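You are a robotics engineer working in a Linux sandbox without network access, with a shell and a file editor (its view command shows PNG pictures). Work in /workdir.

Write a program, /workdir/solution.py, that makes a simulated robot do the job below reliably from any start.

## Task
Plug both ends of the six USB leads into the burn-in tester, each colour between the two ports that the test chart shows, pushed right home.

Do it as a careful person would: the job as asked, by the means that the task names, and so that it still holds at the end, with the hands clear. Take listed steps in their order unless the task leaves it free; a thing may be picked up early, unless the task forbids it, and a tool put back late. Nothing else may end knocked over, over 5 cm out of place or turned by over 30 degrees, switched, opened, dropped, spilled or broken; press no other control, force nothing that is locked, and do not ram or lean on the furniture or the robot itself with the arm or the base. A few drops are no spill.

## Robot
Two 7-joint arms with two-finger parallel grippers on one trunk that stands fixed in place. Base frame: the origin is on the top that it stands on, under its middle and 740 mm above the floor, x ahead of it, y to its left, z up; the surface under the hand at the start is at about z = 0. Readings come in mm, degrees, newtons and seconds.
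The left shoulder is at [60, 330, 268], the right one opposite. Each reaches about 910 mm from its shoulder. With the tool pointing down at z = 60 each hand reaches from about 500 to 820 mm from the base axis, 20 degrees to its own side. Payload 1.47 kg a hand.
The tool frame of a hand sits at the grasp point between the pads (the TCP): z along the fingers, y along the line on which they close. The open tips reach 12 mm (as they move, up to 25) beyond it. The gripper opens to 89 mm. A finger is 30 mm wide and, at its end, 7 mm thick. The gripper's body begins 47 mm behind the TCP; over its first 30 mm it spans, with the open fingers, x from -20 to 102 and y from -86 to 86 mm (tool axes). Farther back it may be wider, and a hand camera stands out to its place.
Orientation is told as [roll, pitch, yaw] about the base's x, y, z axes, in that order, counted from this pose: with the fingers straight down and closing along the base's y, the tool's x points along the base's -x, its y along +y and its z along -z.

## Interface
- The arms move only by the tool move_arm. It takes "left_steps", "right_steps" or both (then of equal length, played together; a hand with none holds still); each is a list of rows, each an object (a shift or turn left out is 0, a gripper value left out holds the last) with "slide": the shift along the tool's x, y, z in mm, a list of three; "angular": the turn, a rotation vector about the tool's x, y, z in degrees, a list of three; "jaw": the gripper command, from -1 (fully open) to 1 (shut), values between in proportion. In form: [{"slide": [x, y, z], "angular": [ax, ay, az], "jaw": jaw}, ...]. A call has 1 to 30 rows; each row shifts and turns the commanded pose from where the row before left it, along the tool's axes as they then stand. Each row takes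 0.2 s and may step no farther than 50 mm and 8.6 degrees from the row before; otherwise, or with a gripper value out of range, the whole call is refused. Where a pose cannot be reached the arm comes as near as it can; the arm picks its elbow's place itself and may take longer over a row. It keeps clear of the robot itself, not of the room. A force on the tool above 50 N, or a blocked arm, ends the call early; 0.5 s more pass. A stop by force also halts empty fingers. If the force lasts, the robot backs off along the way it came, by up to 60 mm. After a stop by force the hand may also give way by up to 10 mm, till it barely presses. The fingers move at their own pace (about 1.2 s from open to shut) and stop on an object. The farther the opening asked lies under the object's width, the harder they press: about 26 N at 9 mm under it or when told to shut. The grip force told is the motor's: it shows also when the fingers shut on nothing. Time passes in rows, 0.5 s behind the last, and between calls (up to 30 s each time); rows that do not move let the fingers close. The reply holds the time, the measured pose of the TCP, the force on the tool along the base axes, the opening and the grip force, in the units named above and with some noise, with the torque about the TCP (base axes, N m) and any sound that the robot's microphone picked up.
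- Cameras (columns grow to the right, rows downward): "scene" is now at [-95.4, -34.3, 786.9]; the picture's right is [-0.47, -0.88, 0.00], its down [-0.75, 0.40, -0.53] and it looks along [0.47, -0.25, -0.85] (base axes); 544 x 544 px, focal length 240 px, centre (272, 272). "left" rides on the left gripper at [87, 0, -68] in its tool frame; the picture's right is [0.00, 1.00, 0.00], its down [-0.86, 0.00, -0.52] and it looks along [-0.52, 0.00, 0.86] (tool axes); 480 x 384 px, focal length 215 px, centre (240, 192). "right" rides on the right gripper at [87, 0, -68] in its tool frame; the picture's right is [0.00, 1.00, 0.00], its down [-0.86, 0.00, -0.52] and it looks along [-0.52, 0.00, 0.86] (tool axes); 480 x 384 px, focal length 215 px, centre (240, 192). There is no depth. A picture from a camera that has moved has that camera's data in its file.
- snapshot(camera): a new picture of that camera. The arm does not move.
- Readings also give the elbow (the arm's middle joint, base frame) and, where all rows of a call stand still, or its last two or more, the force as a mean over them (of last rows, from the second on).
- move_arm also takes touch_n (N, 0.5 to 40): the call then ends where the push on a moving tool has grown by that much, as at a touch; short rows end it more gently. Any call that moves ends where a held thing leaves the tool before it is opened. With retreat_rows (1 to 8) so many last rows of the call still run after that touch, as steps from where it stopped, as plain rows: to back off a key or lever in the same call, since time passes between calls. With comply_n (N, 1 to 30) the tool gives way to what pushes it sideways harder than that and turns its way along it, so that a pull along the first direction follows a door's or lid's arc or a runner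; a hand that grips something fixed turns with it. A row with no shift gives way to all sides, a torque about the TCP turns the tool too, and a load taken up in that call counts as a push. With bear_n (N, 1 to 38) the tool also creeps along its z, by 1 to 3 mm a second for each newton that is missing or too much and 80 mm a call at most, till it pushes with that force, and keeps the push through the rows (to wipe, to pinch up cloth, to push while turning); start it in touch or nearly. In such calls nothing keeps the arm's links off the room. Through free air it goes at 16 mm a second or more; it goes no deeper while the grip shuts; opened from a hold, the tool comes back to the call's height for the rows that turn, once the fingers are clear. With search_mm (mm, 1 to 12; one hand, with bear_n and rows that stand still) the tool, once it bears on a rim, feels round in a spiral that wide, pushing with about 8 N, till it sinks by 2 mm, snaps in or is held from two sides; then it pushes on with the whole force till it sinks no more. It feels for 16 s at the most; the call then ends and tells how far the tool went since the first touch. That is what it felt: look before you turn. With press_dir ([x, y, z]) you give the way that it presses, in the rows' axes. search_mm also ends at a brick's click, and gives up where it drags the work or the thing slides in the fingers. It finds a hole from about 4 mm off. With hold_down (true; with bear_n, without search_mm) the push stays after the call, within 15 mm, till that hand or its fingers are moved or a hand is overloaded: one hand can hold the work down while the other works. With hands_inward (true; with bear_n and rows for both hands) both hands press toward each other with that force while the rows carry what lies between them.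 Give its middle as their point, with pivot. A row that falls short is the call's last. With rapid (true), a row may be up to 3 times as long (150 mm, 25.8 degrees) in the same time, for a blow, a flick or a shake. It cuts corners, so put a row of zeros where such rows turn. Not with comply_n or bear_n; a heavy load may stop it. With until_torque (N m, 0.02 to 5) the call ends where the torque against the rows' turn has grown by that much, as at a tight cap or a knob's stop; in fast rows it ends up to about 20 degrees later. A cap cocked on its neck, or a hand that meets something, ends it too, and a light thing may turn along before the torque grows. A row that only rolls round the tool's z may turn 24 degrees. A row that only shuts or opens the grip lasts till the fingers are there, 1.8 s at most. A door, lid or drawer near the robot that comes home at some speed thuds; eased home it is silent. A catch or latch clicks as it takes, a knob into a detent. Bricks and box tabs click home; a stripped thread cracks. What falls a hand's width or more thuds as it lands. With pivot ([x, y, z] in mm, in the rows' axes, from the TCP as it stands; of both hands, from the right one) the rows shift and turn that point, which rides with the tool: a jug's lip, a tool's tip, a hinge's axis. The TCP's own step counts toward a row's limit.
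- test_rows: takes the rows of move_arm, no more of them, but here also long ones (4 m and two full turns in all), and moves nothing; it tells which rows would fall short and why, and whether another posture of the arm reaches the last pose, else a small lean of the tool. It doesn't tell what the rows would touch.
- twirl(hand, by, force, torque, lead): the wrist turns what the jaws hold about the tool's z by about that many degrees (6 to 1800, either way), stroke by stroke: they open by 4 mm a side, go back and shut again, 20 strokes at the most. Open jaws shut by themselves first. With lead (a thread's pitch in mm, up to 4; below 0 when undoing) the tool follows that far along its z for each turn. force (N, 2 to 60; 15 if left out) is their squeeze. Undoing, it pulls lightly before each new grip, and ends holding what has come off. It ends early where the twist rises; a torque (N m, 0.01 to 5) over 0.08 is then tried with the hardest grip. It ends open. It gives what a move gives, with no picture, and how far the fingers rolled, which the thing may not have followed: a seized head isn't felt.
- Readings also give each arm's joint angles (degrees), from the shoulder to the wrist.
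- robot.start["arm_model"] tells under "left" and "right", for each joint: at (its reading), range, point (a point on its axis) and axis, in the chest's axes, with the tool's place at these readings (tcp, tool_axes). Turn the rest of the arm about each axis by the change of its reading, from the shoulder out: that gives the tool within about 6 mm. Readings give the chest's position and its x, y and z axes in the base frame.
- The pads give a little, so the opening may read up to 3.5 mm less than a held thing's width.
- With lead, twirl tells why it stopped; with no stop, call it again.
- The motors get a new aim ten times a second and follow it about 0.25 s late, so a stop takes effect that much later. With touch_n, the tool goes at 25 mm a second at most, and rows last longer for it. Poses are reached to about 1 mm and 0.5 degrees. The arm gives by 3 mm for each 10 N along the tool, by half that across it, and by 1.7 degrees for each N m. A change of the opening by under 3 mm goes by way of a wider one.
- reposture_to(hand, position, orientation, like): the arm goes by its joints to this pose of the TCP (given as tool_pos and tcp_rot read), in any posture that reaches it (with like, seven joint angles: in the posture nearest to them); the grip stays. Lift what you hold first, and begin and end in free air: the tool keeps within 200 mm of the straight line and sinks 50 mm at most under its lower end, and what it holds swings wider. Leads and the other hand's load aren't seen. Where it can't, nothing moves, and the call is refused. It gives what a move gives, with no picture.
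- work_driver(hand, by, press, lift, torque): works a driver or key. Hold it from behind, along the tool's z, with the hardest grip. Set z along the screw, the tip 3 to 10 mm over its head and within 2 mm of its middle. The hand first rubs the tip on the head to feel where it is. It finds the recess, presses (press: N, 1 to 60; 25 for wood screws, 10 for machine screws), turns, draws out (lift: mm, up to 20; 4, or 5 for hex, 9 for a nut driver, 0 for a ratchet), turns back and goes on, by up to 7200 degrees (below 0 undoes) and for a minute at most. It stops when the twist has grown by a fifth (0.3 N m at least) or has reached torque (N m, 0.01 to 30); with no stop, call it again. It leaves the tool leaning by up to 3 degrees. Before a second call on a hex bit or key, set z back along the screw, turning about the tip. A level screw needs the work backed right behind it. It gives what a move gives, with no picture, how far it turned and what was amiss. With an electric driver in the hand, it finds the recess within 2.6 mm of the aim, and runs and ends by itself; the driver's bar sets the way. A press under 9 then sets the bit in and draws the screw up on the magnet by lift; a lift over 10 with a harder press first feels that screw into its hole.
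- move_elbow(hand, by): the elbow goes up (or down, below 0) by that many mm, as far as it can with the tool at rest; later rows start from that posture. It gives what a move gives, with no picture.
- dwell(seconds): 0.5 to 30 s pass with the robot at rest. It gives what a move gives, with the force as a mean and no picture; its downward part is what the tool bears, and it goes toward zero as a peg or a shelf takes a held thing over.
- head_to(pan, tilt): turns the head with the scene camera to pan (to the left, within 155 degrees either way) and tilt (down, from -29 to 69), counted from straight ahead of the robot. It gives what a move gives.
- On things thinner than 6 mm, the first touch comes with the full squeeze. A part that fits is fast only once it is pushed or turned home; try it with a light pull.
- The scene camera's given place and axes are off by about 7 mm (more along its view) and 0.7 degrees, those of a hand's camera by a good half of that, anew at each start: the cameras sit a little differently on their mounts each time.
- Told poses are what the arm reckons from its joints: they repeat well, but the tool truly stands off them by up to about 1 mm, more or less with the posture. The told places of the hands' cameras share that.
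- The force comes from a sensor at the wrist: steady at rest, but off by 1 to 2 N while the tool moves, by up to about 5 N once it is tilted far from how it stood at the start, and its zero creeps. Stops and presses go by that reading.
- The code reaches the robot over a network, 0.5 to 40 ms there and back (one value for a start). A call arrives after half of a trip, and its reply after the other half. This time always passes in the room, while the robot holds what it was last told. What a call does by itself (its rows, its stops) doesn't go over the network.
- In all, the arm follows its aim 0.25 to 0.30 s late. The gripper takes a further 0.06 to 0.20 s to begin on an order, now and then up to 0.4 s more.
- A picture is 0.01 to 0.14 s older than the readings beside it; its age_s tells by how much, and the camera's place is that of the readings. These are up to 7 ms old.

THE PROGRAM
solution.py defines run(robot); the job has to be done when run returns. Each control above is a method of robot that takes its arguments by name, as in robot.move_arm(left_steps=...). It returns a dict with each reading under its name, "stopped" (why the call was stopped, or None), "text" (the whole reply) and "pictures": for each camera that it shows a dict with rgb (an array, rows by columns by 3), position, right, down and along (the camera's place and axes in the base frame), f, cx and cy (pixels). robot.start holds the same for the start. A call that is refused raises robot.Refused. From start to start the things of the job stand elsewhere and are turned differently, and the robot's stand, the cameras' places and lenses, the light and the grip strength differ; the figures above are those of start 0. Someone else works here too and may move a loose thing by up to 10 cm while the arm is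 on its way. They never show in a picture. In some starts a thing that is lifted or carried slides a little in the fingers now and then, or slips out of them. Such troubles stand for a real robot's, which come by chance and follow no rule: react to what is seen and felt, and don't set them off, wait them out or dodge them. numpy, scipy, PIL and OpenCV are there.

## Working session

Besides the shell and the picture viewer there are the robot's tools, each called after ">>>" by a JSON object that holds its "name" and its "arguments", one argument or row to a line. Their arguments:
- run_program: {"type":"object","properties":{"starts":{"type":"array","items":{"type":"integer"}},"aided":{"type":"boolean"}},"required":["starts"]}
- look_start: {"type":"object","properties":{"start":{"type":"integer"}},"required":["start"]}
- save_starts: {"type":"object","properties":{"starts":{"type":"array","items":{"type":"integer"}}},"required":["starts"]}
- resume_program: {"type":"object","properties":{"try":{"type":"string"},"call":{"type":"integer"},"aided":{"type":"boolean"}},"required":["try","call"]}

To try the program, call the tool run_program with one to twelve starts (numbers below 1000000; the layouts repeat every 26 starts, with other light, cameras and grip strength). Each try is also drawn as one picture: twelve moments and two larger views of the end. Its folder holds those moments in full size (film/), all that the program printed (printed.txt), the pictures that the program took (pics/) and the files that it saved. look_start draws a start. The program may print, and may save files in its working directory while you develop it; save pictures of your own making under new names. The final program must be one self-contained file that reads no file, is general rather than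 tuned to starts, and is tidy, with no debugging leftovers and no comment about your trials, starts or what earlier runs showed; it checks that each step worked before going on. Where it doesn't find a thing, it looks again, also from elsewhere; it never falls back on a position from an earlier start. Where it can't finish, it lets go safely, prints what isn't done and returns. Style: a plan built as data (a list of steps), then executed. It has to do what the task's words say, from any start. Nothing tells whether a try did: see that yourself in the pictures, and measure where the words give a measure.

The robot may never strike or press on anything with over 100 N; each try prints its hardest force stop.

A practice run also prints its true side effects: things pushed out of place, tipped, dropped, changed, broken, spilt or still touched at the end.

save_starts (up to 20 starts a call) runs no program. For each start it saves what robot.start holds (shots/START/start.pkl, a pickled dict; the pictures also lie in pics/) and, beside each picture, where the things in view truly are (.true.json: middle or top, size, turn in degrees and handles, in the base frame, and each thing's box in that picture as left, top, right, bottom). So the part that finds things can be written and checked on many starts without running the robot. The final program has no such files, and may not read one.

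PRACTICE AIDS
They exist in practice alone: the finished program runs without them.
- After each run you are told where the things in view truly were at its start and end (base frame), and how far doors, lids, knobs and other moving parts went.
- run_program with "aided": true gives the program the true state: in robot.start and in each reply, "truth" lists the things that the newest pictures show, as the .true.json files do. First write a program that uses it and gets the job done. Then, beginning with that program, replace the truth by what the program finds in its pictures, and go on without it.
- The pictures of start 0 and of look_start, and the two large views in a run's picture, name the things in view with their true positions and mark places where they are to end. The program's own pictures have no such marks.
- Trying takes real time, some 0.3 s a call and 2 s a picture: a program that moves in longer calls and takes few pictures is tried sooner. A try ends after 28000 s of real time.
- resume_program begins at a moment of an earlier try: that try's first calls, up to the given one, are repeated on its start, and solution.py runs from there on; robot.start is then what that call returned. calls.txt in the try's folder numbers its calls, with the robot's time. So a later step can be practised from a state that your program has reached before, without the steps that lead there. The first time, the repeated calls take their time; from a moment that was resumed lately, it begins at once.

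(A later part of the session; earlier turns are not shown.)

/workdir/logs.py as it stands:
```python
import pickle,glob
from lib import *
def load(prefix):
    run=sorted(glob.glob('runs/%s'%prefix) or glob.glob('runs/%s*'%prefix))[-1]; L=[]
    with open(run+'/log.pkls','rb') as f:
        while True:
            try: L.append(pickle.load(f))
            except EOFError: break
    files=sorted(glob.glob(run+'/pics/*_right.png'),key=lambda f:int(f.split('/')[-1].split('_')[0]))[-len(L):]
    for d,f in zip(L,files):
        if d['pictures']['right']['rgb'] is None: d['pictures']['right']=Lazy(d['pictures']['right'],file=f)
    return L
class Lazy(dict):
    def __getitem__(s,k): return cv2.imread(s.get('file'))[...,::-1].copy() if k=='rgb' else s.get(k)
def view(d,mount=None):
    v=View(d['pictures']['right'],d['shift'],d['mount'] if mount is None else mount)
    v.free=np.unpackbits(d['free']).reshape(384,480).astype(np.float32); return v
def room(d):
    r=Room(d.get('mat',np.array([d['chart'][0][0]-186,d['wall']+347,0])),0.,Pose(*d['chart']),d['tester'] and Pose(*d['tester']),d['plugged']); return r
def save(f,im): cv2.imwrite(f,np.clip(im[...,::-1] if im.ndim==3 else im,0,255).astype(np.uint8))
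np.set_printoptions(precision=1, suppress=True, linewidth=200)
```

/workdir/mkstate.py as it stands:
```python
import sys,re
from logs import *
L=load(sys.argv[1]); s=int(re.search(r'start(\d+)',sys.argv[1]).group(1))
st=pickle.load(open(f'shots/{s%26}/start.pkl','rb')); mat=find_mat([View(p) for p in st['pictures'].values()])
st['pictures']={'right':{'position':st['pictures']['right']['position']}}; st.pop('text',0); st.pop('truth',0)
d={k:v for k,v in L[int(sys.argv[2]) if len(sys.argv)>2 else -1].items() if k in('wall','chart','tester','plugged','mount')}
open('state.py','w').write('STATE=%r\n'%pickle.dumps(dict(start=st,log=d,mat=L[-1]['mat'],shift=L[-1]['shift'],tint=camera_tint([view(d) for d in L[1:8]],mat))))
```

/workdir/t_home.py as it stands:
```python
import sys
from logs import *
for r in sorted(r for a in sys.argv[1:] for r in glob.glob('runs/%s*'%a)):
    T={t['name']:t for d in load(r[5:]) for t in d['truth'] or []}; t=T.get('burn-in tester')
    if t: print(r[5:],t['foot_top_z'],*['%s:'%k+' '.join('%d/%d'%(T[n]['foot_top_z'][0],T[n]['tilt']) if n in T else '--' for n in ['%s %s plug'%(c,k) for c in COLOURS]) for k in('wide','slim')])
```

```bash
cd /workdir; cat src/p8a_tester.py src/p8b_drag.py; cat harness.py
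```

```text
# ---------------------------------------------------------------- moving the tester
# It is too wide for a gripper, so the two shut hands squeeze its ends between them. To get it off a lead, the trailing
# hand raises its end a little while the other end slides. Pairs of values are for the left hand and the right one.

END_RISE = 15.0


def plug_gap(bench, tester):
    """How far the loose plugs stay from the tester's outline."""
    return min([Lead(lead.path[[0, -1]], None).gap_to(tester) for lead in bench.leads.values()], default=99)


def passes_plugs(bench, goal):
    start = bench.room.tester
    return min(plug_gap(bench, start.part_way(goal, part)) for part in (0.25, 0.5, 0.75)) < min(plug_gap(bench, start), 12) - 3


def raised_ends(bench, goal):
    start = bench.room.tester
    on_leads = any(lead.gap_to(start.part_way(goal, part)) < 5 for lead in bench.leads.values() for part in (0, 0.5, 1))
    return (start.into(goal.p)[0] * np.array([1, -1]) > 10) & on_leads | passes_plugs(bench, goal)


def end_grips(tester, ends, slants, gap):
    """The hands' poses beside the tester. A hand that raises an end stays below the top even if it slips."""
    *tilts, lean = slants
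    depths = np.where(ends, END_RISE + 4, (34, 36 + lean / 4))
    halves = TESTER_SIZE[0] / 2 + gap + 5 * (np.array(tilts) < 17)    # upright, a finger touches with its thicker part
    aside = 50 * np.sin(np.radians(lean))    # keeps the finger's link between the rows of plugs
    left = tester @ Pose((-halves[0], 0, -depths[0]), turn(Y, -tilts[0]) @ hand_axes(90)) @ Pose((0, -6, -FINGER_REACH))
    right = tester @ Pose((halves[1], aside, -depths[1]), turn(Y, tilts[1]) @ hand_axes(90, lean)) @ Pose((0, 6, -FINGER_REACH))
    return left @ LeftHand.GRIP.inverse(), right


def slide_ways(bench, goal):
    """The approaches for taking the tester to a pose; the detail is the hands' slants."""
    left, before, ends = bench.left, bench.room, raised_ends(bench, goal)
    for right_tilt, left_tilt, lean in product((20, 4), (20, 27, 42, 4), (-15, 0, -30)):
        slants = left_tilt, right_tilt, lean
        lefts, rights = zip(*(end_grips(tester, ends, slants, 14) for tester in (before.tester, goal)))
        bent = min(np.degrees(left.posture(pose)[3]) for pose in lefts) > 62
        if bent and before.takes_hand(lefts[0] @ left.GRIP, 0) and replace(before, tester=goal).takes_hand(lefts[1] @ left.GRIP, 0):
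            yield Approach(rights[0].shifted(220 * Z), [
                ([rights[0]], before),
                ([rights[0]], replace(before, other_arm=left.shape(*left.way_down(lefts[0])))),
                ([rights[1]], replace(before, tester=None)),
                ([rights[1]], replace(before, tester=goal, other_arm=left.shape(*left.way_down(lefts[1])))),
                ([rights[1].shifted(220 * Z)], replace(before, tester=goal))], slants)


class Squeeze:
    """Both hands at the tester's ends."""

    GIVE = np.array([0.75, 0.2])    # mm for each newton that a hand lifts

    def __init__(self, bench):
        self.arm, self.left, self.along = bench.arm, bench.left, bench.room.tester.R[:, 0]
        self.start, self.unloaded = self.places, np.array([self.left.force, self.arm.force])

    @property
    def places(self):
        return np.array([self.arm.reply[side + "_tool_pos"] for side in ("left", "right")])

    @property
    def moved(self):
        return self.places - self.start

    @property
    def forces(self):
        return np.array([self.left.force, self.arm.force]) - self.unloaded

    def _move(self, rows, **options):
        steps = {side + "_steps": [{"slide": (row[i] @ read_pose(self.arm.reply, side).R).tolist()} for row in rows]
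                 for i, side in enumerate(("left", "right"))}
        return self.arm.note(self.arm.robot.move_arm(**steps, **options))

    def _bear(self, rows, newtons):
        stopped = self._move(rows, bear_n=newtons, hands_inward=True)
        NOTE(' ', (self.moved @ self.along).round(), self.moved[:, 2].round(), -self.forces[:, 2].round(), (self.forces @ self.along).round(), '%.1f' % self.left.aim.gap(self.left.pose)[1], PEEK(self.arm), (stopped or '')[:60])
        if stopped:
            raise FellShort(f"the hands were stopped ({stopped})")

    def lift_to(self, heights, loads):
        """The shifts after which the hands stand so high and carry so much."""
        return np.outer(heights - self.moved[:, 2] + self.GIVE * (loads + self.forces[:, 2]), Z)

    def take_hold(self, newtons):
        self._bear([np.outer((newtons / 40, 0), Z)] * 12, newtons)    # the left hand sags as it pushes
        self.start = self.places - self.moved.mean(0) * (1, 1, 0)

    def slide(self, shift, ends, newtons):
        """Goes in short strokes, setting the hands' heights right in each. A hand can raise its end only once it pushes."""
        heights, loads = END_RISE * ends, np.where(ends, 11, 4)
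        self._bear([np.tile(2.5 * unit(shift), (2, 1))] * 2 + [self.lift_to(heights, loads) / 12 + 0.3 * unit(shift)] * 12, newtons + 2)
        for _ in range(6 + int(norm(shift) / 20)):
            rest = (shift - self.moved) * (1, 1, 0)
            closed = (rest[1] - rest[0]) @ self.along
            rest += np.outer((0.5, -0.5), closed * self.along)
            if closed > 8:
                raise Trouble("the hands lost the tester")
            if norm(rest.mean(0)) < 4:
                break
            self._bear([(rest * min(1, 26 / norm(rest).max()) + self.lift_to(heights, loads)) / 8] * 8, newtons)
        self._bear([self.lift_to(0.25 * heights, 2) / 10] * 10, newtons)

    def let_go(self):
        """Draws the hands apart till neither bears on anything."""
        push = np.abs(self.forces @ self.along).mean()
        self._move([push / 4 * np.array([-0.5 * self.along - 0.2 * Z, 0.3 * self.along])] * 4)
        for _ in range(4):
            pressing = np.abs(self.forces @ self.along).max() > 3
            self._move([np.outer((-3, 3), self.along)] * 2)
            if not pressing:
                break
        self.arm.aim, self.left.aim = self.arm.pose, self.left.pose


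def slide_tester(bench, goal, ends, slants):
    """With the hands beside the tester: takes it to the goal and lets go. Where an arm is overtaxed, it squeezes less."""
    for newtons in (22, 20, 18, 16):
        start, grips = bench.room.tester, end_grips(bench.room.tester, ends, slants, 5)
        bench.left.move_with_right(grips[0], [grips[1]] * 3, 5)
        squeeze = Squeeze(bench)
        try:
            squeeze.take_hold(newtons)
            return squeeze.slide((goal.p - start.p) * (1, 1, 0), ends, newtons)
        except FellShort:
            continue
        finally:
            bench.room.tester = start.shifted(squeeze.moved.mean(0) * (1, 1, 0))
            squeeze.let_go()


def move_tester(bench, goal):
    """Takes the tester to a pose that is turned as its present one, and measures where it came to stand."""
    arm, left, start, ends = bench.arm, bench.left, bench.room.tester, raised_ends(bench, goal)
    arm.grip(0)
    slants = arm.enter(slide_ways(bench, goal))
    beside = end_grips(start, ends, slants, 14)
    arm.move(beside[1].shifted(45 * Z))
    if arm.move(beside[1], mm=5, touch=6):
        raise Trouble("the hand met something beside the tester")
    bench.stirred = set(bench.loose)
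    NOTE('slide', (goal.p - start.p).round(), ends, slants)
    try:
        left.come_down(beside[0])
        slide_tester(bench, goal, ends, slants)
    finally:
        left.park()
    arm.shift(220 * Z)
    bench.check_tester()
    NOTE('slid', goal.into(bench.room.tester.p), round(goal.gap(bench.room.tester)[1]))


def put_tester_back(bench):
    for _ in range(4):
        tester = bench.room.tester
        if bench.home.gap(tester)[0] < 25:
            return
        goals = [tester.shifted(part * (bench.home.p - tester.p)) for part in (1, 0.85, 0.5)]
        move_tester(bench, next((goal for goal in goals if bench.arm.could_enter(slide_ways(bench, goal), bench.room, 0, 2.5)), goals[0]))
    raise Trouble("the tester is not back in its place")


# ---------------------------------------------------------------- drawing a lead within reach

def finger_room(grip, opening, discs):
    """How far some discs stay from the ground that the fingers sweep as they shut."""
    tips = Pose(grip.out(FINGER_REACH * Z), turn(Z, heading(grip.R[:, 1]) + 90))
    half = np.array([FINGER_HALF_WIDTH, opening / 2 + 7])
    return (box_distance(tips.into(discs[:, :3])[:, :2], -half, half) - discs[:, 3]).min()


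def upright_grips(plug):
    """The two upright grips on the rear of a lying slim plug, which leave its front to the left hand."""
    flat = Pose(plug.out(-15 * X), turn(Z, heading(plug.R[:, 0])))
    return [flat @ Pose((-9, 0, 23), hand_axes(facing)) for facing in (180, 0)]


def set_down_fingers(arm, grip):
    """Lowers the fingers till their tips are just clear of the bench."""
    arm.move(grip.shifted(16 * Z), mm=20, settle=2)
    if arm.move(grip.shifted(-2.5 * Z), mm=3, touch=3):
        arm.shift(1.5 * Z)
    else:
        arm.move(grip.shifted(-1 * Z))


def pinches(bench, colour):
    """The grips in which the arm can pinch a lead on the bench: (awkwardness, point of the path, pose, opening), the best first."""
    path, others, found = bench.leads[colour].path, bench.other_discs(colour), []
    for index in (1, *range(8, LEAD_POINTS - 8, 3), LEAD_POINTS - 2):
        along = unit(path[min(index + 3, LEAD_POINTS - 1)] - path[max(index - 3, 0)])
        opening, rolls = (15.0, (0, 6, -6)) if 1 < index < LEAD_POINTS - 2 else (20.0 if index == 1 else 24.0, (0, 7, -7, 13, -13))
        for flip, lean, roll in product((0, 180), (0, -25, 25), rolls):
            axes = turn(along, roll) @ hand_axes(heading(along) + flip, lean)
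            tip = path[index] * (1, 1, 0) + (opening / 2 + 7) * abs(np.sin(np.radians(roll))) * Z
            grip = Pose(tip - axes @ (-np.sign(lean) * FINGER_HALF_WIDTH, 0, FINGER_REACH), axes)
            if finger_room(grip, opening, others) > 1:
                found.append((2.5 * index + 2 * abs(lean) + 0.6 * roll ** 2, index, grip, opening))
    margins = bench.arm.model.reaches([grip for _, _, grip, _ in found], bench.room, 18)
    found = [(cost + 3 * max(10 - margin, 0), *rest) for (cost, *rest), margin in zip(found, margins) if margin > 0]
    return sorted(found, key=lambda pinch: pinch[0])


def remoteness(bench, colour, failed):
    """A function that tells how far a place of the slim plug is from those where it can be picked up (below 0: among them)."""
    step, others, axes = 25.0, bench.other_discs(colour), bench.leads[colour].plug(SLIM).R
    points = bench.mat + grid(np.arange(-250, 126, step), np.arange(-275, 276, step), 3.0)
    good = (norm(points - bench.arm.model.base) > 205) & (norm(points[:, :, None] - failed).min(2) > 35)
    grips = [grip for point in points[good] for angle in (-20, 20) for grip in upright_grips(Pose(point, axes @ turn(Z, angle)) @ Pose(11 * X))]
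    fits = (bench.arm.model.reaches(grips, bench.room, OPEN) > 4) & [finger_room(grip, OPEN, others) > 4 for grip in grips]
    good[good] = fits.reshape(-1, 2, 2).any(2).all(1)
    good = np.pad(good, 6)
    field = step * (ndimage.distance_transform_edt(~good) - np.minimum(ndimage.distance_transform_edt(good), 1.5) + good - 0.5)
    return lambda place: ndimage.map_coordinates(field, (place - points[0, 0])[1::-1, None] / step + 6, order=1, mode="nearest")[0]


def drag_plans(bench, lead, pinch, remote, farthest):
    """The cheapest ways of drawing a lead from one pinch: (cost, grip, shift, opening, the lead afterwards)."""
    (awkwardness, index, grip, opening), room, plans = pinch, bench.room, []
    for shift in grid(*[np.arange(-200, 201, 20.0)] * 2).reshape(-1, 3):
        if 15 < norm(shift) < farthest:
            after = lead.dragged(index, shift)
            gaps = np.minimum.reduce([room.distance(after.path), norm(after.path - bench.arm.model.base) - 65, after.path[:, 0] - 20])
            crowding = np.maximum(20 - gaps[[0, -1]], 0).sum() + max(6 - gaps.min(), 0)
            plans.append((awkwardness + 0.6 * norm(shift) + 5 * remote(after.path[0]) + 2.5 * crowding, grip, shift, opening, after))
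    plans = [plan for plan in sorted(plans, key=lambda plan: plan[0])[:120]
             if all(room.takes_hand(grip.shifted(part * plan[2]), opening) for part in (1, 0.25, 0.5, 0.75))][:40]
    margins = bench.arm.model.reaches([grip.shifted(plan[2]) for plan in plans], room, OPEN)
    return [plan for plan, margin in zip(plans, margins) if margin > 2][:3]


def drag_ways(bench, colour, failed):
    """The approaches for drawing a lead so that its slim plug can be picked up: in one go, or else a part of the way."""
    remote, possible = remoteness(bench, colour, failed), pinches(bench, colour)
    for count, spacing, farthest in ((10, 6, 210), (36, 1, 110)):
        tried = []
        for pinch in possible:
            if not any(abs(pinch[1] - index) < spacing and pinch[2].gap(grip)[1] < 20 for _, index, grip, _ in tried):
                tried.append(pinch)
        plans = [plan for pinch in tried[:count] for plan in drag_plans(bench, bench.leads[colour], pinch, remote, farthest)]
        for _, grip, shift, opening, after in sorted(plans, key=lambda plan: plan[0]):
            yield Approach(grip.shifted(70 * Z), [([grip, grip.shifted(shift), grip.shifted(shift + 90 * Z)], bench.room)], (grip, shift, opening, after))


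def drag(bench, colour, failed):
    """Draws a lead away from some places at which its slim plug could not be picked up."""
    arm = bench.arm
    arm.grip(18)
    grip, shift, opening, after = arm.enter(drag_ways(bench, colour, failed))
    bench.stirred = set(bench.loose)
    arm.grip(opening)
    set_down_fingers(arm, grip)
    arm.grip(opening - 7)
    arm.shift(-3 * Z, mm=1, touch=1.5)    # tilted fingers come clear of the bench as they close
    arm.grip(0)
    NOTE(colour, 'drag', arm.opening, grip.p.round(), grip.R[:, 2], shift, '->', after.path[0].round(), 'call', arm.robot.n)
    low, unloaded = arm.aim, arm.force
    touched = arm.move(low.shifted(10 * Z), low.shifted(shift + 10 * Z), low.shifted(shift + 2 * Z), mm=8, touch=6)
    caught = touched and (unloaded - arm.force) @ unit(shift) > 2
    arm.grip(opening + 4)
    arm.shift(90 * Z)
    bench.leads[colour] = after
    if caught:
        raise Caught("the lead is caught")


import pickle, time, traceback
np.set_printoptions(precision=1, suppress=True, linewidth=200)
LOG=[]; TRUTH={}; TAG=['']
class Spy:
    def __init__(s, r): s.r=r; s.start=r.start; s.Refused=r.Refused; s.note(r.start); s.t=0
    def note(s, d):
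        for t in d.get('truth',[]) or []: TRUTH[t['name']]=t
        s.t=d.get('time_s',getattr(s,'t',0))
    def __getattr__(s, n):
        f=getattr(s.r,n)
        def g(**k):
            d=f(**k); s.note(d); s.last=d; s.n=s.__dict__.get('n',0)+1
            if 'right_tool_pos' in d:
                with open('trace.txt','a') as o: print(s.n,round(s.t,1),TAG[0],n,{a:(len(b) if 'steps' in a else np.round(np.float64(b),1).tolist()) for a,b in k.items() if a not in('hand','press_dir')},'->',d['right_tool_pos'],d['right_tcp_rot'],'q',[round(a) for a in d['right_joint angles']],'F',d.get('right_mean force',d['right_wrist_force']),'w',d['right_width'],*(('L',d['left_tool_pos'],d['left_wrist_force'],d['left_width'],[round(a) for a in d['left_joint angles']]) if 'left_steps' in k or k.get('hand')=='left' else ()),d.get('heard',''),d.get('stopped') or '',{a:b for a,b in d.items() if not a.startswith(('left','right','chest','head','text','truth','pictures','time_s','stopped','heard'))} or '',file=o)
            if d.get('stopped') and 'as much as was asked' not in d['stopped'] and 'search_mm' not in k: print('  STOP',round(s.t),n,d['stopped'][:150],d.get('right_tool_pos'),[round(a) for a in d.get('right_joint angles',[])],d.get('right_wrist_force'))
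            if n=='reposture_to' and np.abs(np.array(d[k['hand']+'_joint angles'])-k['like']).max()>25: print('  REPOSTURE off',np.round(k['like']),np.round(d[k['hand']+'_joint angles']))
            return d
        return g
_look=Arm.look
def _logged(self):
    v=_look(self); d=self.robot.last
    room=self.room; P=lambda p:None if p is None else (p.p,p.R)
    LOG.append(dict(pictures={'right':dict(d['pictures']['right'],rgb=None)},truth=d.get('truth'),cam='right',tag=TAG[0]+' %d'%self.robot.t,reply={k:x for k,x in self.reply.items() if k.startswith('right')},
        shift=self.camera_shift,mount=self.mount,free=np.packbits(v.free>0),tester=P(room.tester),chart=P(room.chart),wall=room.wall_y,mat=room.mat,plugged=list(room.plugged)))
    v.index=len(LOG)-1
    with open('log.pkls','ab') as f: pickle.dump(LOG[-1],f)
    return v
Arm.look=_logged
def tr(*keys):
    for n,t in TRUTH.items():
        if any(k in n for k in keys) and 'lead' not in n: print('   T',n,t['centre'],t.get('yaw'),t.get('tilt'),t.get('foot_top_z'))
def resumed(robot):
    """Bench from an earlier run's log (embedded by mkstate.py)."""
    S=pickle.loads(STATE); robot=Spy(robot); now=robot.dwell(seconds=.5); robot.start=S['start']
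    b=Bench.__new__(Bench); b.robot=robot; d=S['log']
    b.room=Room(S['mat'],0.,Pose(*d['chart']),Pose(*d['tester']),d['plugged']); b.mat=S['mat']
    b.arm=Arm(robot,b.room); b.arm.reply=now; b.arm.aim=b.arm.pose; b.arm.mount=d['mount']
    b.left=LeftHand(b.arm); b.tint=S['tint']; b.arm.camera_shift=S['shift']; b.home=None; b.loose=list(COLOURS); b.leads={}; b.stirred=set(COLOURS)
    b.columns={(c,k):k.labels.index(l) for k,ls in ((WIDE,'123456'),(SLIM,'CAEBFD')) for c,l in zip(COLOURS,ls)}
    return b
def NOTE(*a):
    with open('notes.txt','a') as o: print(*a,file=o)
def ERR(c,k,P):
    g=TRUTH.pop(f'{c} {k.name} plug',None)
    return g and str(P.into(g['centre'])-(-(k.body[0]-k.shell[0])/2,0,0))+' t%s'%g.get('tilt')
SQ=[26]; PEEK=lambda arm:''
```

```bash
cd /workdir; cat src/p7_survey.py src/p2_kin.py
```

```text
# ---------------------------------------------------------------- getting to know the workplace

class Bench:
    """The workplace as the right hand's camera finds it."""

    def __init__(self, robot):
        self.robot = robot
        self.mat = find_mat([View(picture) for picture in robot.start["pictures"].values()])
        self.room = Room(self.mat, floor=60.0, chart=chart_pose(self.mat + 180 * X))
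        self.arm = Arm(robot, self.room)
        self.left = LeftHand(self.arm)
        self.tint = None        # of the right hand's camera
        self.columns = None     # of the ports, by colour and kind of plug
        self.home = None        # where the tester belongs
        self.loose = list(COLOURS)
        self.leads = {}         # how the loose leads were last seen to lie
        self.stirred = set(COLOURS)    # those that may have moved since
        self.decoys = {colour: [(self.arm.model.base, 70), (np.zeros(3), 50)] for colour in COLOURS}

    def photograph(self, choices):
        """Takes pictures from the first of some series of poses that the arm has room for."""
        for poses in choices:
            try:
                self.arm.go(poses[0], (poses, replace(self.room, shy=True)))
            except (NoWay, FellShort):
                continue
            views = [self.arm.look()]
            for pose in poses[1:]:
                self.arm.move(pose, mm=48, settle=2)
                views.append(self.arm.look())
            return views
        raise NoWay("no room for the camera")

    def read_chart(self):
        for aside in (0, 60, -60):
            middle = self.room.chart.out((0, 170, 0))
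            view, = self.photograph([sight(middle, 300, 0, slant, aside)] for slant in (35, 20, 5))
            chart, score = find_chart(view, self.mat + 190 * X)
            self.columns = read_chart(view, chart) if score > 0.3 else None
            if self.columns:
                self.room.chart = chart
                return
        raise Trouble("the chart cannot be read")

    def find_tester(self):
        self.arm.grip(0)
        self.arm.shift(max(0, 390 - self.arm.aim.p[2]) * Z)
        for place in (self.mat, self.mat + 120 * Y, self.mat - 120 * Y):
            view, = self.photograph([sight(place, 400, 0, slant)] for slant in (-10, -25))
            tester, score = search_tester(view, place, 170, range(-150, -29, 3))
            if score > 0.4:
                self.room.tester, self.room.floor = tester, 0.0
                return
        raise Trouble("the tester is not to be seen")

    def feel_tester(self):
        """A point of the tester's top as the fingertips find it, or None."""
        arm, tester = self.arm, self.room.tester
        tools = [tester @ Pose((u, 0, FINGER_REACH), hand_axes(facing)) for u in (0, -60, 60) for facing in (90, 45, 135)]
        tool = arm.enter(Approach(tool.shifted(50 * Z), [([tool.shifted(10 * Z)], self.room)], tool) for tool in tools)
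        arm.move(tool.shifted(8 * Z), mm=15, settle=2)
        arm.move(tool.shifted(-8 * Z), mm=1.5, touch=4)
        tip = arm.pose.out(FINGER_REACH * Z)
        arm.move(tool.shifted(50 * Z))
        NOTE('felt', tip, tester.into(tip))
        return tip if abs(tester.into(tip)[2]) < 5 else None

    def calibrate(self):
        """Finds how the camera sits on the hand, from the tester's marks seen from several sides."""
        views = []
        for distance, facing, slant, aside in ((200, 0, -30, 0), (170, 0, 15, 0), (160, 50, -5, 40), (190, 90, -20, 0),
                                               (160, -50, -5, -40), (190, -90, -20, 0), (260, 0, -10, 0)):
            try:
                views += self.photograph([[sight(self.room.tester.p, distance, facing, slant, aside)]])
            except NoWay:
                continue
        tester = self.room.tester
        for _ in range(2):
            tester, self.arm.mount, agree = fit_tester(views, tester, self.arm.mount)
        if agree < 40:
            raise Trouble("the tester's marks are not clear")
        self.room.tester = tester
        tester, self.arm.mount, agree2 = fit_tester(views, tester, self.arm.mount, self.feel_tester())
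        NOTE('agree', len(views), agree, agree2)
        mat = find_mat(views)
        if norm(mat - self.mat) < 40:
            self.mat = self.room.mat = mat
        self.room.tester, self.home, self.tint = tester, tester, camera_tint(views, self.mat)

    def evidence(self, view, colour):
        view.bench = bench_pixels(view, self.room)
        return Evidence(view, likeness(view, colour, self.tint, 40))

    def survey_leads(self):
        views = []
        for offset in ((200, 170), (30, 170), (-150, 170), (-150, -170), (30, -170), (200, -170)):
            try:
                views += self.photograph([sight(self.mat + (*offset, 0), 320, 0, slant, aside)] for slant in (0, -15, -30, -40) for aside in (0, -60))
            except NoWay:
                continue
        if len(views) < 3:
            raise NoWay("no room for the camera")
        self.track_tester(views, 2.5)
        for view in views:
            view.bench = bench_pixels(view, self.room)
        self.leads, self.stirred = find_leads(views, self.loose, self.tint, self.room, self.leads, self.decoys), set()

    def lead(self, colour):
        """A loose lead as it lies now."""
        if colour in self.stirred or colour not in self.leads:
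            self.survey_leads()
        if colour not in self.leads:
            raise Trouble("the lead is not to be seen")
        return self.leads[colour]

    def other_discs(self, colour):
        return np.concatenate([[(0, 999, 0, 0)]] + [lead.discs() for other, lead in self.leads.items() if other != colour])

    def locate_slim(self, colour):
        """The pose of a loose lead's slim plug, from a close look."""
        lead = self.lead(colour)
        near = lead.path[0]
        evidence = [self.evidence(view, colour) for view in self.views_of(near, 170, (12, 30), 3)]
        self.track_tester([item.view for item in evidence], 8)
        for reach in (30, 90):
            span = np.arange(-reach, reach + 1, 2.0)
            points = np.stack([grid(span + near[0], span + near[1], z) for z in np.arange(2, 30, 2.0)])
            plug, merit = find_lying_plug(evidence, SLIM, np.r_[plug_places(evidence, points, 3), [near]])
            other = find_lying_plug(evidence, WIDE, plug.out([-11 * X]))[1]
            NOTE(colour, 'lying', round(merit, 2), round(other, 2), ERR(colour, SLIM, plug), plug.R[2])
            if other > max(0.4, merit + 0.03):
                self.leads[colour] = Lead(lead.path[::-1], lead.shown[::-1])
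                raise Trouble("the slim plug is at the other end")
            if merit > (0.33 if norm(plug.out(-11 * X) - near) < 8 else 0.4):
                return plug
        self.decoys[colour].append((near, 20))
        raise Trouble("the slim plug is not where it was")

    def locate_hanging(self, colour, views, expected):
        if colour != "white":
            return find_hanging_plug([self.evidence(view, colour) for view in views], expected)
        return find_hanging_plug([Evidence(view, paleness(view, self.tint), 0.1) for view in views], expected)

    def track_tester(self, views, tolerance):
        """Checks in pictures that the tester stands where it did, and follows it if not. Tells whether it has moved."""
        known = self.room.tester
        tester, _, agree = fit_tester(views, known)
        if agree < 6:
            nearest = min(views, key=lambda view: norm(view.pose.p - known.p))
            rough, _ = search_tester(nearest, known.p, 110, heading(known.R[:, 0]) + np.arange(-30, 31, 3))
            tester, _, agree = fit_tester(views, rough)
        moved = agree >= 6 and norm(tester.out([(-95, 0, 0), (95, 0, 0)]) - known.out([(-95, 0, 0), (95, 0, 0)])).max() > tolerance
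        self.room.tester = tester if moved else known
        if self.room.tester.gap(known)[0] > 40:    # someone else has given it a new place
            self.home = self.home.shifted(tester.p - known.p)
        return moved

    def check_tester(self):
        """Measures anew where the tester stands."""
        for reach in (20, 170):
            known, views = self.room.tester, []
            for facings in ((0, 20, -20), (50, 80, 30), (-50, -80, -30)):
                try:
                    views += self.photograph([sight(known.p, far, facing, slant)] for far in (220, 300, 360) for facing in facings for slant in (-15, -30))
                except NoWay:
                    continue
            for view in views:
                rough, _ = search_tester(view, known.p, reach, heading(known.R[:, 0]) + np.arange(-30, 31, 3))
                tester, _, agree = fit_tester(views, rough)
                if agree >= 14:
                    self.room.tester = tester
                    return views
            self.find_tester()
        raise Trouble("the tester's marks are not clear")

    def views_of(self, target, distance, slants, count, height=FREE_HEIGHT):
        """Pictures of a place from several directions, at these angles from the vertical."""
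        arm, shy, outward = self.arm, replace(self.room, shy=True), heading(target - self.arm.model.base)
        choices, views, taken = [], [], []
        for slant, side in product(slants, range(0, 360, 30)):
            direction = turn(Z, outward + side) @ turn(Y, slant) @ Z
            if self.room.distance(target + np.outer(np.arange(20, distance, 10), direction)).min() < 5:
                continue
            for far, facing, lean in product((1, 1.3, 1.6), (0, -35, 35, -70, 70), (0, -15, 15, -30)):
                axes = hand_axes(outward + facing, lean)
                right, down, along = -direction @ axes @ CAMERA_AXES
                pose = Pose(target + far * distance * direction - axes @ CAMERA_PLACE, axes)
                if abs(right) < 0.7 * along and -0.6 * along < down < 0.4 * abs(right) - 0.12 * along and shy.takes_hand(pose, arm.opening):
                    choices.append((pose, direction, 40 * far + abs(facing) / 10))

        def merit(choice):
            pose, direction, cost = choice
            return min([50] + [60 * norm(direction - other) for other in taken]) - cost - np.dot(arm.aim.gap(pose), (0.02, 0.1))

        while choices and len(views) < count:
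            choices.sort(key=merit, reverse=True)
            chosen = next((choice for choice in choices[:100] if arm.grade(([choice[0]], shy)) >= 5), None)
            if not chosen and len(views) >= 2:
                break
            try:
                if chosen:
                    arm.move(chosen[0], mm=48, settle=2)
                else:
                    chosen = choices[0]
                    arm.go(chosen[0], height=height, least=3)
            except (NoWay, FellShort):
                choices = [choice for choice in choices if norm(choice[0].p - chosen[0].p) > 25]
                continue
            views.append(arm.look())
            taken.append(chosen[1])
            choices = [choice for choice in choices if norm(choice[1] - chosen[1]) > 0.25]
        if len(views) < 2:
            raise NoWay("no room for the camera")
        return views


# ---------------------------------------------------------------- the arm's shape and the room

# Balls that cover the arm: link, the joint they are measured from, offset with all joints at zero, radius.
ARM_BALLS = (
    (1, 1, (0, -10, 0), 52), (1, 1, (0, 35, 0), 52), (2, 1, (0, 85, 0), 52), (2, 1, (0, 85, 70), 48),
    (2, 1, (0, 55, 140), 52), (2, 1, (0, 0, 180), 52), (3, 1, (15, 0, 240), 50), (3, 3, (0, 15, 0), 50),
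    (3, 3, (0, -35, 0), 50), (4, 3, (0, -88, 0), 48), (4, 3, (-35, -88, 60), 45), (4, 3, (-70, -70, 120), 52),
    (4, 3, (-77, -10, 140), 52), (5, 3, (-77, 0, 200), 46), (5, 5, (0, -35, -75), 50), (5, 5, (0, -55, 0), 42),
    (6, 5, (0, 5, 0), 45), (6, 5, (-76, 0, -20), 44), (6, 5, (-76, 0, 40), 42), (6, 5, (-76, 0, 90), 42))
SHOULDER_BALLS, WRIST_BALLS = slice(0, 7), slice(14, None)
FINGER_BALLS, FINGER_BALL_RADIUS = 12, 8


def hand_balls(opening):
    """Rows of centre (tool frame), radius and wanted margin of balls that cover the hand; the fingers come last."""
    half = opening / 2
    balls = [(0, 0, -112, 40, 4), (60, 0, -100, 12, 4)]
    for s in (-1, 1):
        balls += [(0, s * 20, -68, 23, 4), (0, s * (38 + 0.7 * half), -57, 19, 4), (0, s * (36 + 0.7 * half), -82, 20, 4),
                  (87, s * 8, -62, 17, 5), (87, s * 8, -76, 17, 5), (6, s * (half + 13), -32, 13, 2), (-6, s * (half + 13), -32, 13, 2)]
    for s in (-1, 1):
        for t in (-1, 1):
            balls += [(t * 12, s * (half + 3.5), 22.5, 4, 1), (t * 9, s * (half + 7), 4, 8, 1), (t * 9, s * (half + 7), -13, 8, 1)]
    return np.array(balls, float)


# Space left to the workplace on the left, from the mat's middle: near and far x, least y, height.
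NEIGHBOURS = ((-48, 162, 311, 30), (-36, 160, 318, 58), (40, 160, 318, 88), (-140, 400, 328, 30), (-140, 400, 400, 85))


@dataclass
class Room:
    """What the arm has to keep clear of, as far as it has been seen."""
    mat: np.ndarray          # middle of the work mat
    floor: float = 0.0       # nothing goes lower
    chart: Pose = None       # x along its foot, y up its face
    tester: Pose = None      # middle of its top, x along the rows, y toward the numbers
    plugged: list = field(default_factory=list)    # places of the filled ports on the tester
    other_arm: tuple = None  # centres and radii of its balls, while it is near
    shy: bool = False        # in passing, the hand also keeps clear of the leads

    @property
    def wall_y(self):
        return self.mat[1] - 347

    def distance(self, points):
        """From points to the nearest thing that stands on the bench or beside it."""
        x, y, _ = np.moveaxis(points, -1, 0)
        found = [y - self.wall_y, min(self.mat[1] + 500, 270) - y]
        found += [box_distance(points - self.mat, (near, right, -50), (far, 900, top)) for near, far, right, top in NEIGHBOURS]
        if self.chart is not None:
            local = self.chart.into(points)
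            found.append(box_distance(local, (-CHART_SIZE[0] / 2, -99, -130), (CHART_SIZE[0] / 2, CHART_SIZE[1] + 5, 0)))
            found.append(box_distance(local, (-900, -99, -130), (self.chart.p[1] - self.mat[1] - 357, CHART_SIZE[1] + 5, 15)))
            found.append(self.chart.p[0] + 215 - x)
        if self.tester is not None:
            local = self.tester.into(points)
            found.append(box_distance(local, TESTER_SIZE * (-0.5, -0.5, -2), TESTER_SIZE * (0.5, 0.5, 0)))
            found += [box_distance(local, (u - 8, v - 4, -9), (u + 8, v + 4, 27)) for u, v in self.plugged]
            if self.shy and self.plugged:
                columns = [u for u, _ in self.plugged]
                found.append(box_distance(local, (min(columns) - 25, -50, -9), (max(columns) + 25, 50, 135)))
        return np.minimum.reduce(found)

    def takes_hand(self, pose, opening):
        """Whether the hand by itself has room at a pose."""
        balls = hand_balls(opening)
        return (self.distance(pose.out(balls[:, :3])) >= balls[:, 3] + balls[:, 4]).all()


class Kinematics:
    """An arm's model. Postures are rows of seven angles in radians."""

    def __init__(self, start, side):
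        model, chest = start["arm_model"][side], np.array(start["chest position"])
        self.limits = np.radians(model["range"]).T
        self._set(np.array(model["point"]) + chest, unit(model["axis"]), np.array(model["tcp"]) + chest,
                  Rotation.from_matrix(np.array(model["tool_axes"]).T).as_matrix())
        p, R, points, axes, _ = self.forward(-np.radians([model["at"]]))
        self._set(points[0], axes[0], p[0], R[0])
        self.base, self.mirror = self.points[0] * (1, 1, 0), np.array([1, 1 if side == "right" else -1, 1])
        self.random = np.random.default_rng(0)

    def _set(self, points, axes, tcp, tool_axes):
        self.points, self.axes, self.tcp, self.tool_axes = points, axes, tcp, tool_axes
        self.skews = [np.cross(np.eye(3), a) for a in axes]

    def forward(self, q):
        """The tool's place and axes, the joints' points and axes, and each link's motion."""
        R, t = np.tile(np.eye(3), (len(q), 1, 1)), np.zeros((len(q), 3))
        sin, versin = np.sin(q)[..., None, None], 1 - np.cos(q)[..., None, None]
        points, axes, links = [], [], []
        for i, K in enumerate(self.skews):
            points.append(R @ self.points[i] + t)
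            axes.append(R @ self.axes[i])
            R = R @ (np.eye(3) + sin[:, i] * K + versin[:, i] * (K @ K))
            t = points[-1] - R @ self.points[i]
            links.append((R, t))
        return R @ self.tcp + t, R @ self.tool_axes, np.stack(points, 1), np.stack(axes, 1), links

    def pose(self, q):
        p, R = self.forward(q[None])[:2]
        return Pose(p[0], R[0])

    def solve(self, q, pose, rounds):
        """Moves postures to a pose by the least joint motion, as the arm does; also gives how far each stays off."""
        for k in range(rounds + 1):
            p, R, points, axes, _ = self.forward(q)
            error = np.hstack([(pose.p - p) / 300, rotvec(pose.R @ R.transpose(0, 2, 1))])
            if k == rounds:
                return q, norm(error) * 300
            Jt = np.concatenate([np.cross(axes, p[:, None] - points) / 300, axes], 2)
            step = (Jt @ np.linalg.solve(Jt.transpose(0, 2, 1) @ Jt + 2e-4 * np.eye(6), error[..., None]))[..., 0]
            q = np.clip(q + step / np.maximum(1, norm(step) / 0.7)[:, None], *self.limits)

    def solve_from(self, shapes, pose):
        """Like `solve`, from rough postures whose first and last joints are yet to be turned toward the pose."""
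        q = shapes.copy()
        start, goal = (self.forward(q)[0] - self.base).T, (pose.p - self.base).T
        q[:, 0] = (np.arctan2(goal[1], goal[0]) - np.arctan2(start[1], start[0])) * self.mirror[1]
        _, R, _, axes, _ = self.forward(q)
        q[:, 6] = (rotvec(pose.R @ R.transpose(0, 2, 1)) * axes[:, 6]).sum(1)
        return self.solve(q, pose, 14)

    def postures(self, pose, near, count):
        """Different postures that reach a pose, elbow up."""
        seeds = self.random.uniform(np.radians([-100, -60, -100, 60, -170, -70, -170]),
                                    np.radians([100, 60, 100, 170, 170, 120, 170]), (count, 7))
        seeds[0] = near
        seeds[1:8] = near + self.random.normal(0, 0.4, (7, 7))
        q, miss = self.solve(np.clip(seeds, *self.limits), pose, 22)
        q = q[(miss < 0.5) & (np.abs(q[:, :3]) < np.radians([115, 85, 115])).all(1) & (self.slack(q) > 4)]
        return q[np.unique(np.round(q / 0.12), axis=0, return_index=True)[1]]

    def reaches(self, poses, room, opening, count=16):
        """For each of many poses, a quick estimate of the most room that a posture has there."""
        best = np.full(len(poses), -99.0)
        index = np.repeat([i for i, pose in enumerate(poses) if room.takes_hand(pose, opening)], count).astype(int)
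        if len(index):
            targets = Pose([poses[i].p for i in index], [poses[i].R for i in index])
            q = np.radians([(0, 10, bend, 140, roll, 30 if abs(roll) < 90 else -30, 0) for bend in (-45, -10, 10, 45) for roll in (-140, -30, 30, 140)])
            q, miss = self.solve_from(np.tile(q, (len(index) // count, 1)), targets)
            np.maximum.at(best, index, np.where(miss < 0.5, np.minimum(self.clearance(q, room, opening), self.slack(q) - 6), -99))
        return best

    def balls(self, q, opening):
        """The centres, for each posture, and the radii of the balls that cover arm and hand."""
        p, R, _, _, links = self.forward(q)
        hand = hand_balls(opening)
        arm = [links[link - 1][0] @ (self.points[joint] + self.mirror * offset) + links[link - 1][1] for link, joint, offset, _ in ARM_BALLS]
        centres = np.concatenate([np.stack(arm, 1), hand[:, :3] @ R.transpose(0, 2, 1) + p[:, None]], 1)
        return centres, np.r_[[ball[3] for ball in ARM_BALLS], hand[:, 3]]

    def clearance(self, q, room, opening):
        """How much room each posture has left beyond the wanted margins (below 0: too little)."""
        centres, radii = self.balls(q, opening)
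        padded = radii + np.r_[[0] * 4, [14] * (len(ARM_BALLS) - 7), [6] * 3, hand_balls(opening)[:, 4]]
        outer, outer_radii = centres[:, WRIST_BALLS], radii[WRIST_BALLS]
        column = np.dstack([outer[..., :2] - self.base[:2], np.maximum(outer[..., 2] - self.points[0][2], 0)])
        among = norm(outer[:, :, None] - centres[:, None, SHOULDER_BALLS]) - radii[SHOULDER_BALLS]
        above = centres[..., 2] - room.floor - padded
        found = [room.distance(centres) - padded,
                 above - 25 if room.shy else above[:, :-FINGER_BALLS],
                 norm(column) - outer_radii - 64,
                 among.min(2) - outer_radii - 32,
                 box_distance(centres, (-110, -25, 0), (-25, 25, 900)) - padded - 10,
                 box_distance(centres, (-60, -45, 0), (45, 45, 130)) - padded - 5]
        if room.other_arm is not None:
            between = cdist(centres.reshape(-1, 3), room.other_arm[0]).reshape(*centres.shape[:2], -1) - room.other_arm[1] - padded[:, None]
            between[:, :14] -= np.repeat((14, 20, 4), (4, 6, 4))[:, None]
            between[:, -FINGER_BALLS:] += 20 * (room.other_arm[1] <= FINGER_BALL_RADIUS)
            found.append(between.min(2) - (8 if room.shy else 0))
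        return np.minimum.reduce([d.min(1) for d in found])

    def swivel(self, q):
        """How far the elbow stands out to the side."""
        points = self.forward(q)[2] - self.base
        return np.abs((points[:, 3] * unit(np.cross(points[:, 5], Z))).sum(1))

    def slack(self, q):
        """Degrees to the nearest joint limit."""
        return np.degrees(np.minimum(q - self.limits[0], self.limits[1] - q).min(-1))

    def follow(self, q, start, legs, opening):
        """Plays a way from each of some postures. Gives the last postures and a grade: below 0 it fails.

        A leg of the way is a list of poses and the room as it will be by then.
        """
        q, grade = q.copy(), np.full(len(q), 30.0)
        for waypoints, room in legs:
            alive = np.flatnonzero(grade >= 0)
            if not len(alive):
                break
            trail, marks = [q[alive]], [grade[alive]]
            for start in subdivide(start, waypoints, 30, 8):
                reached, miss = self.solve(trail[-1], start, 2)
                marks += [30 - 15 * miss, 38 - np.degrees(np.abs(reached - trail[-1]).max(1)), self.slack(reached) - 4]
                trail.append(reached)
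            clear = self.clearance(np.concatenate(trail[1:]), room, opening).reshape(-1, len(alive)).min(0)
            q[alive], grade[alive] = trail[-1], np.minimum.reduce([*marks, np.minimum(3 * clear, 8 + clear)])
        return q, grade

    def route(self, start, goal, room, opening, detour=False):
        """Postures that lead from one posture to another through free air, the tool staying high; or None."""
        ends = np.array([start, goal])
        places, axes = self.forward(ends)[:2]
        margins, flattest = self.clearance(ends, room, opening) - 1, max(-0.2, axes[:, 2, 2].max() + 0.1)
        lowest, highest = places[:, 2].min() - 40, max(545, places[:, 2].max() + 5)

        def free(a, b):
            line = np.linspace(a, b, 2 + int(np.abs(b - a).max() / 0.06))
            p, R = self.forward(line)[:2]
            wanted = np.minimum(25, (margins + 40 * cdist(line, ends, "chebyshev")).min(1))
            return (not (detour and a is start and b is goal) and lowest < p[:, 2].min() and p[:, 2].max() < highest
                    and R[:, 2, 2].max() < flattest and (self.clearance(line, room, opening) >= wanted).all())

        if free(start, goal):
            return [goal]
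        trees = [[[start]], [[goal]]]
        for k in range(500):
            grown, other = trees[k % 2], trees[1 - k % 2]
            aim = start + self.random.random() * (goal - start) + self.random.normal(0, 0.25 + k / 400, 7)
            aim = np.clip(aim, self.limits[0] + 0.1, self.limits[1] - 0.1)
            branch = min(grown, key=lambda path: norm(path[-1] - aim))
            aim = branch[-1] + (aim - branch[-1]) * min(1, self.random.uniform(0.3, 2) / norm(aim - branch[-1]))
            if not free(branch[-1], aim):
                continue
            grown.append(branch + [aim])
            facing = min(other, key=lambda path: norm(path[-1] - aim))
            if free(aim, facing[-1]):
                path = grown[-1] + facing[::-1]
                path, short = path[::-1] if k % 2 else path, []
                while len(path) > 1:
                    path = path[next(i for i in range(len(path) - 1, 0, -1) if i == 1 or free(path[0], path[i])):]
                    short.append(path[0])
                return short
        return None
```

```bash
cd /workdir; export OMP_NUM_THREADS=1 OPENBLAS_NUM_THREADS=1; python t_home.py 045 2>&1 | tail -30; grep -c " pop" runs/045*/trace.txt; for r in runs/045*; do echo $r $(wc -l < $r/trace.txt) $(tail -1 $r/trace.txt | cut -d' ' -f2) $(ls $r/pics | wc -l) $(stat -c %y $r/trace.txt | cut -c12-19); done
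```

```text
045_start208 [0.0, 51.0] wide:39/1 39/1 39/1 39/0 39/1 39/3 slim:43/1 43/5 43/2 43/2 50/90 43/2
045_start210 [0.0, 50.0] wide:39/0 39/1 39/0 39/0 39/1 39/0 slim:43/2 43/2 43/1 43/2 43/2 43/2
045_start212 [0.0, 50.0] wide:208/7 39/0 40/5 39/1 39/1 39/3 slim:0/90 43/1 45/4 43/2 43/2 43/0
045_start214 [0.0, 50.0] wide:39/0 39/1 39/1 39/1 39/0 39/0 slim:43/1 43/2 43/1 43/2 43/4 43/0
045_start217 [0.0, 50.0] wide:39/1 39/1 39/0 39/1 39/0 0/90 slim:43/3 43/3 43/2 43/3 43/2 -2/48
045_start220 [0.0, 50.0] wide:39/1 39/1 39/1 39/1 39/1 39/0 slim:43/2 43/3 43/1 43/2 43/2 43/1
045_start221 [0.0, 50.0] wide:39/0 39/0 39/1 39/1 39/1 39/1 slim:43/1 43/2 43/3 43/2 43/2 43/2
045_start222 [0.0, 50.0] wide:39/1 39/1 39/1 39/1 39/1 40/2 slim:43/1 43/4 43/2 43/4 43/2 43/2
045_start223 [0.0, 50.0] wide:251/3 39/2 39/1 39/1 0/90 40/2 slim:479/72 43/3 43/2 43/2 0/90 43/2
045_start227 [0.0, 56.0] wide:40/4 40/3 40/3 41/4 40/4 41/5 slim:47/4 50/22 47/3 0/90 47/4 47/2
045_start228 [0.0, 50.0] wide:39/0 39/0 39/1 39/0 39/0 39/1 slim:44/2 43/3 43/3 43/4 43/2 43/1
runs/045_start208/trace.txt:0
runs/045_start210/trace.txt:0
runs/045_start212/trace.txt:0
runs/045_start214/trace.txt:0
runs/045_start217/trace.txt:0
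runs/045_start220/trace.txt:0
runs/045_start221/trace.txt:0
runs/045_start222/trace.txt:0
runs/045_start223/trace.txt:1
runs/045_start226/trace.txt:0
runs/045_start227/trace.txt:0
runs/045_start228/trace.txt:0
runs/045_start208 738 1830.6 274 03:32:18
runs/045_start210 698 1494.7 242 02:29:49
runs/045_start212 963 1895.2 264 02:37:47
runs/045_start214 942 1865.5 306 02:36:49
runs/045_start217 1194 2328.6 420 02:44:00
runs/045_start220 616 1388.7 222 02:27:42
runs/045_start221 635 1361.9 202 02:28:34
runs/045_start222 781 1632.4 226 02:34:47
runs/045_start223 1214 3109.6 390 04:14:14
runs/045_start226 697 1470.7 214 02:30:44
runs/045_start227 1023 2448.4 378 03:31:06
runs/045_start228 691 1402.8 202 02:28:14
```

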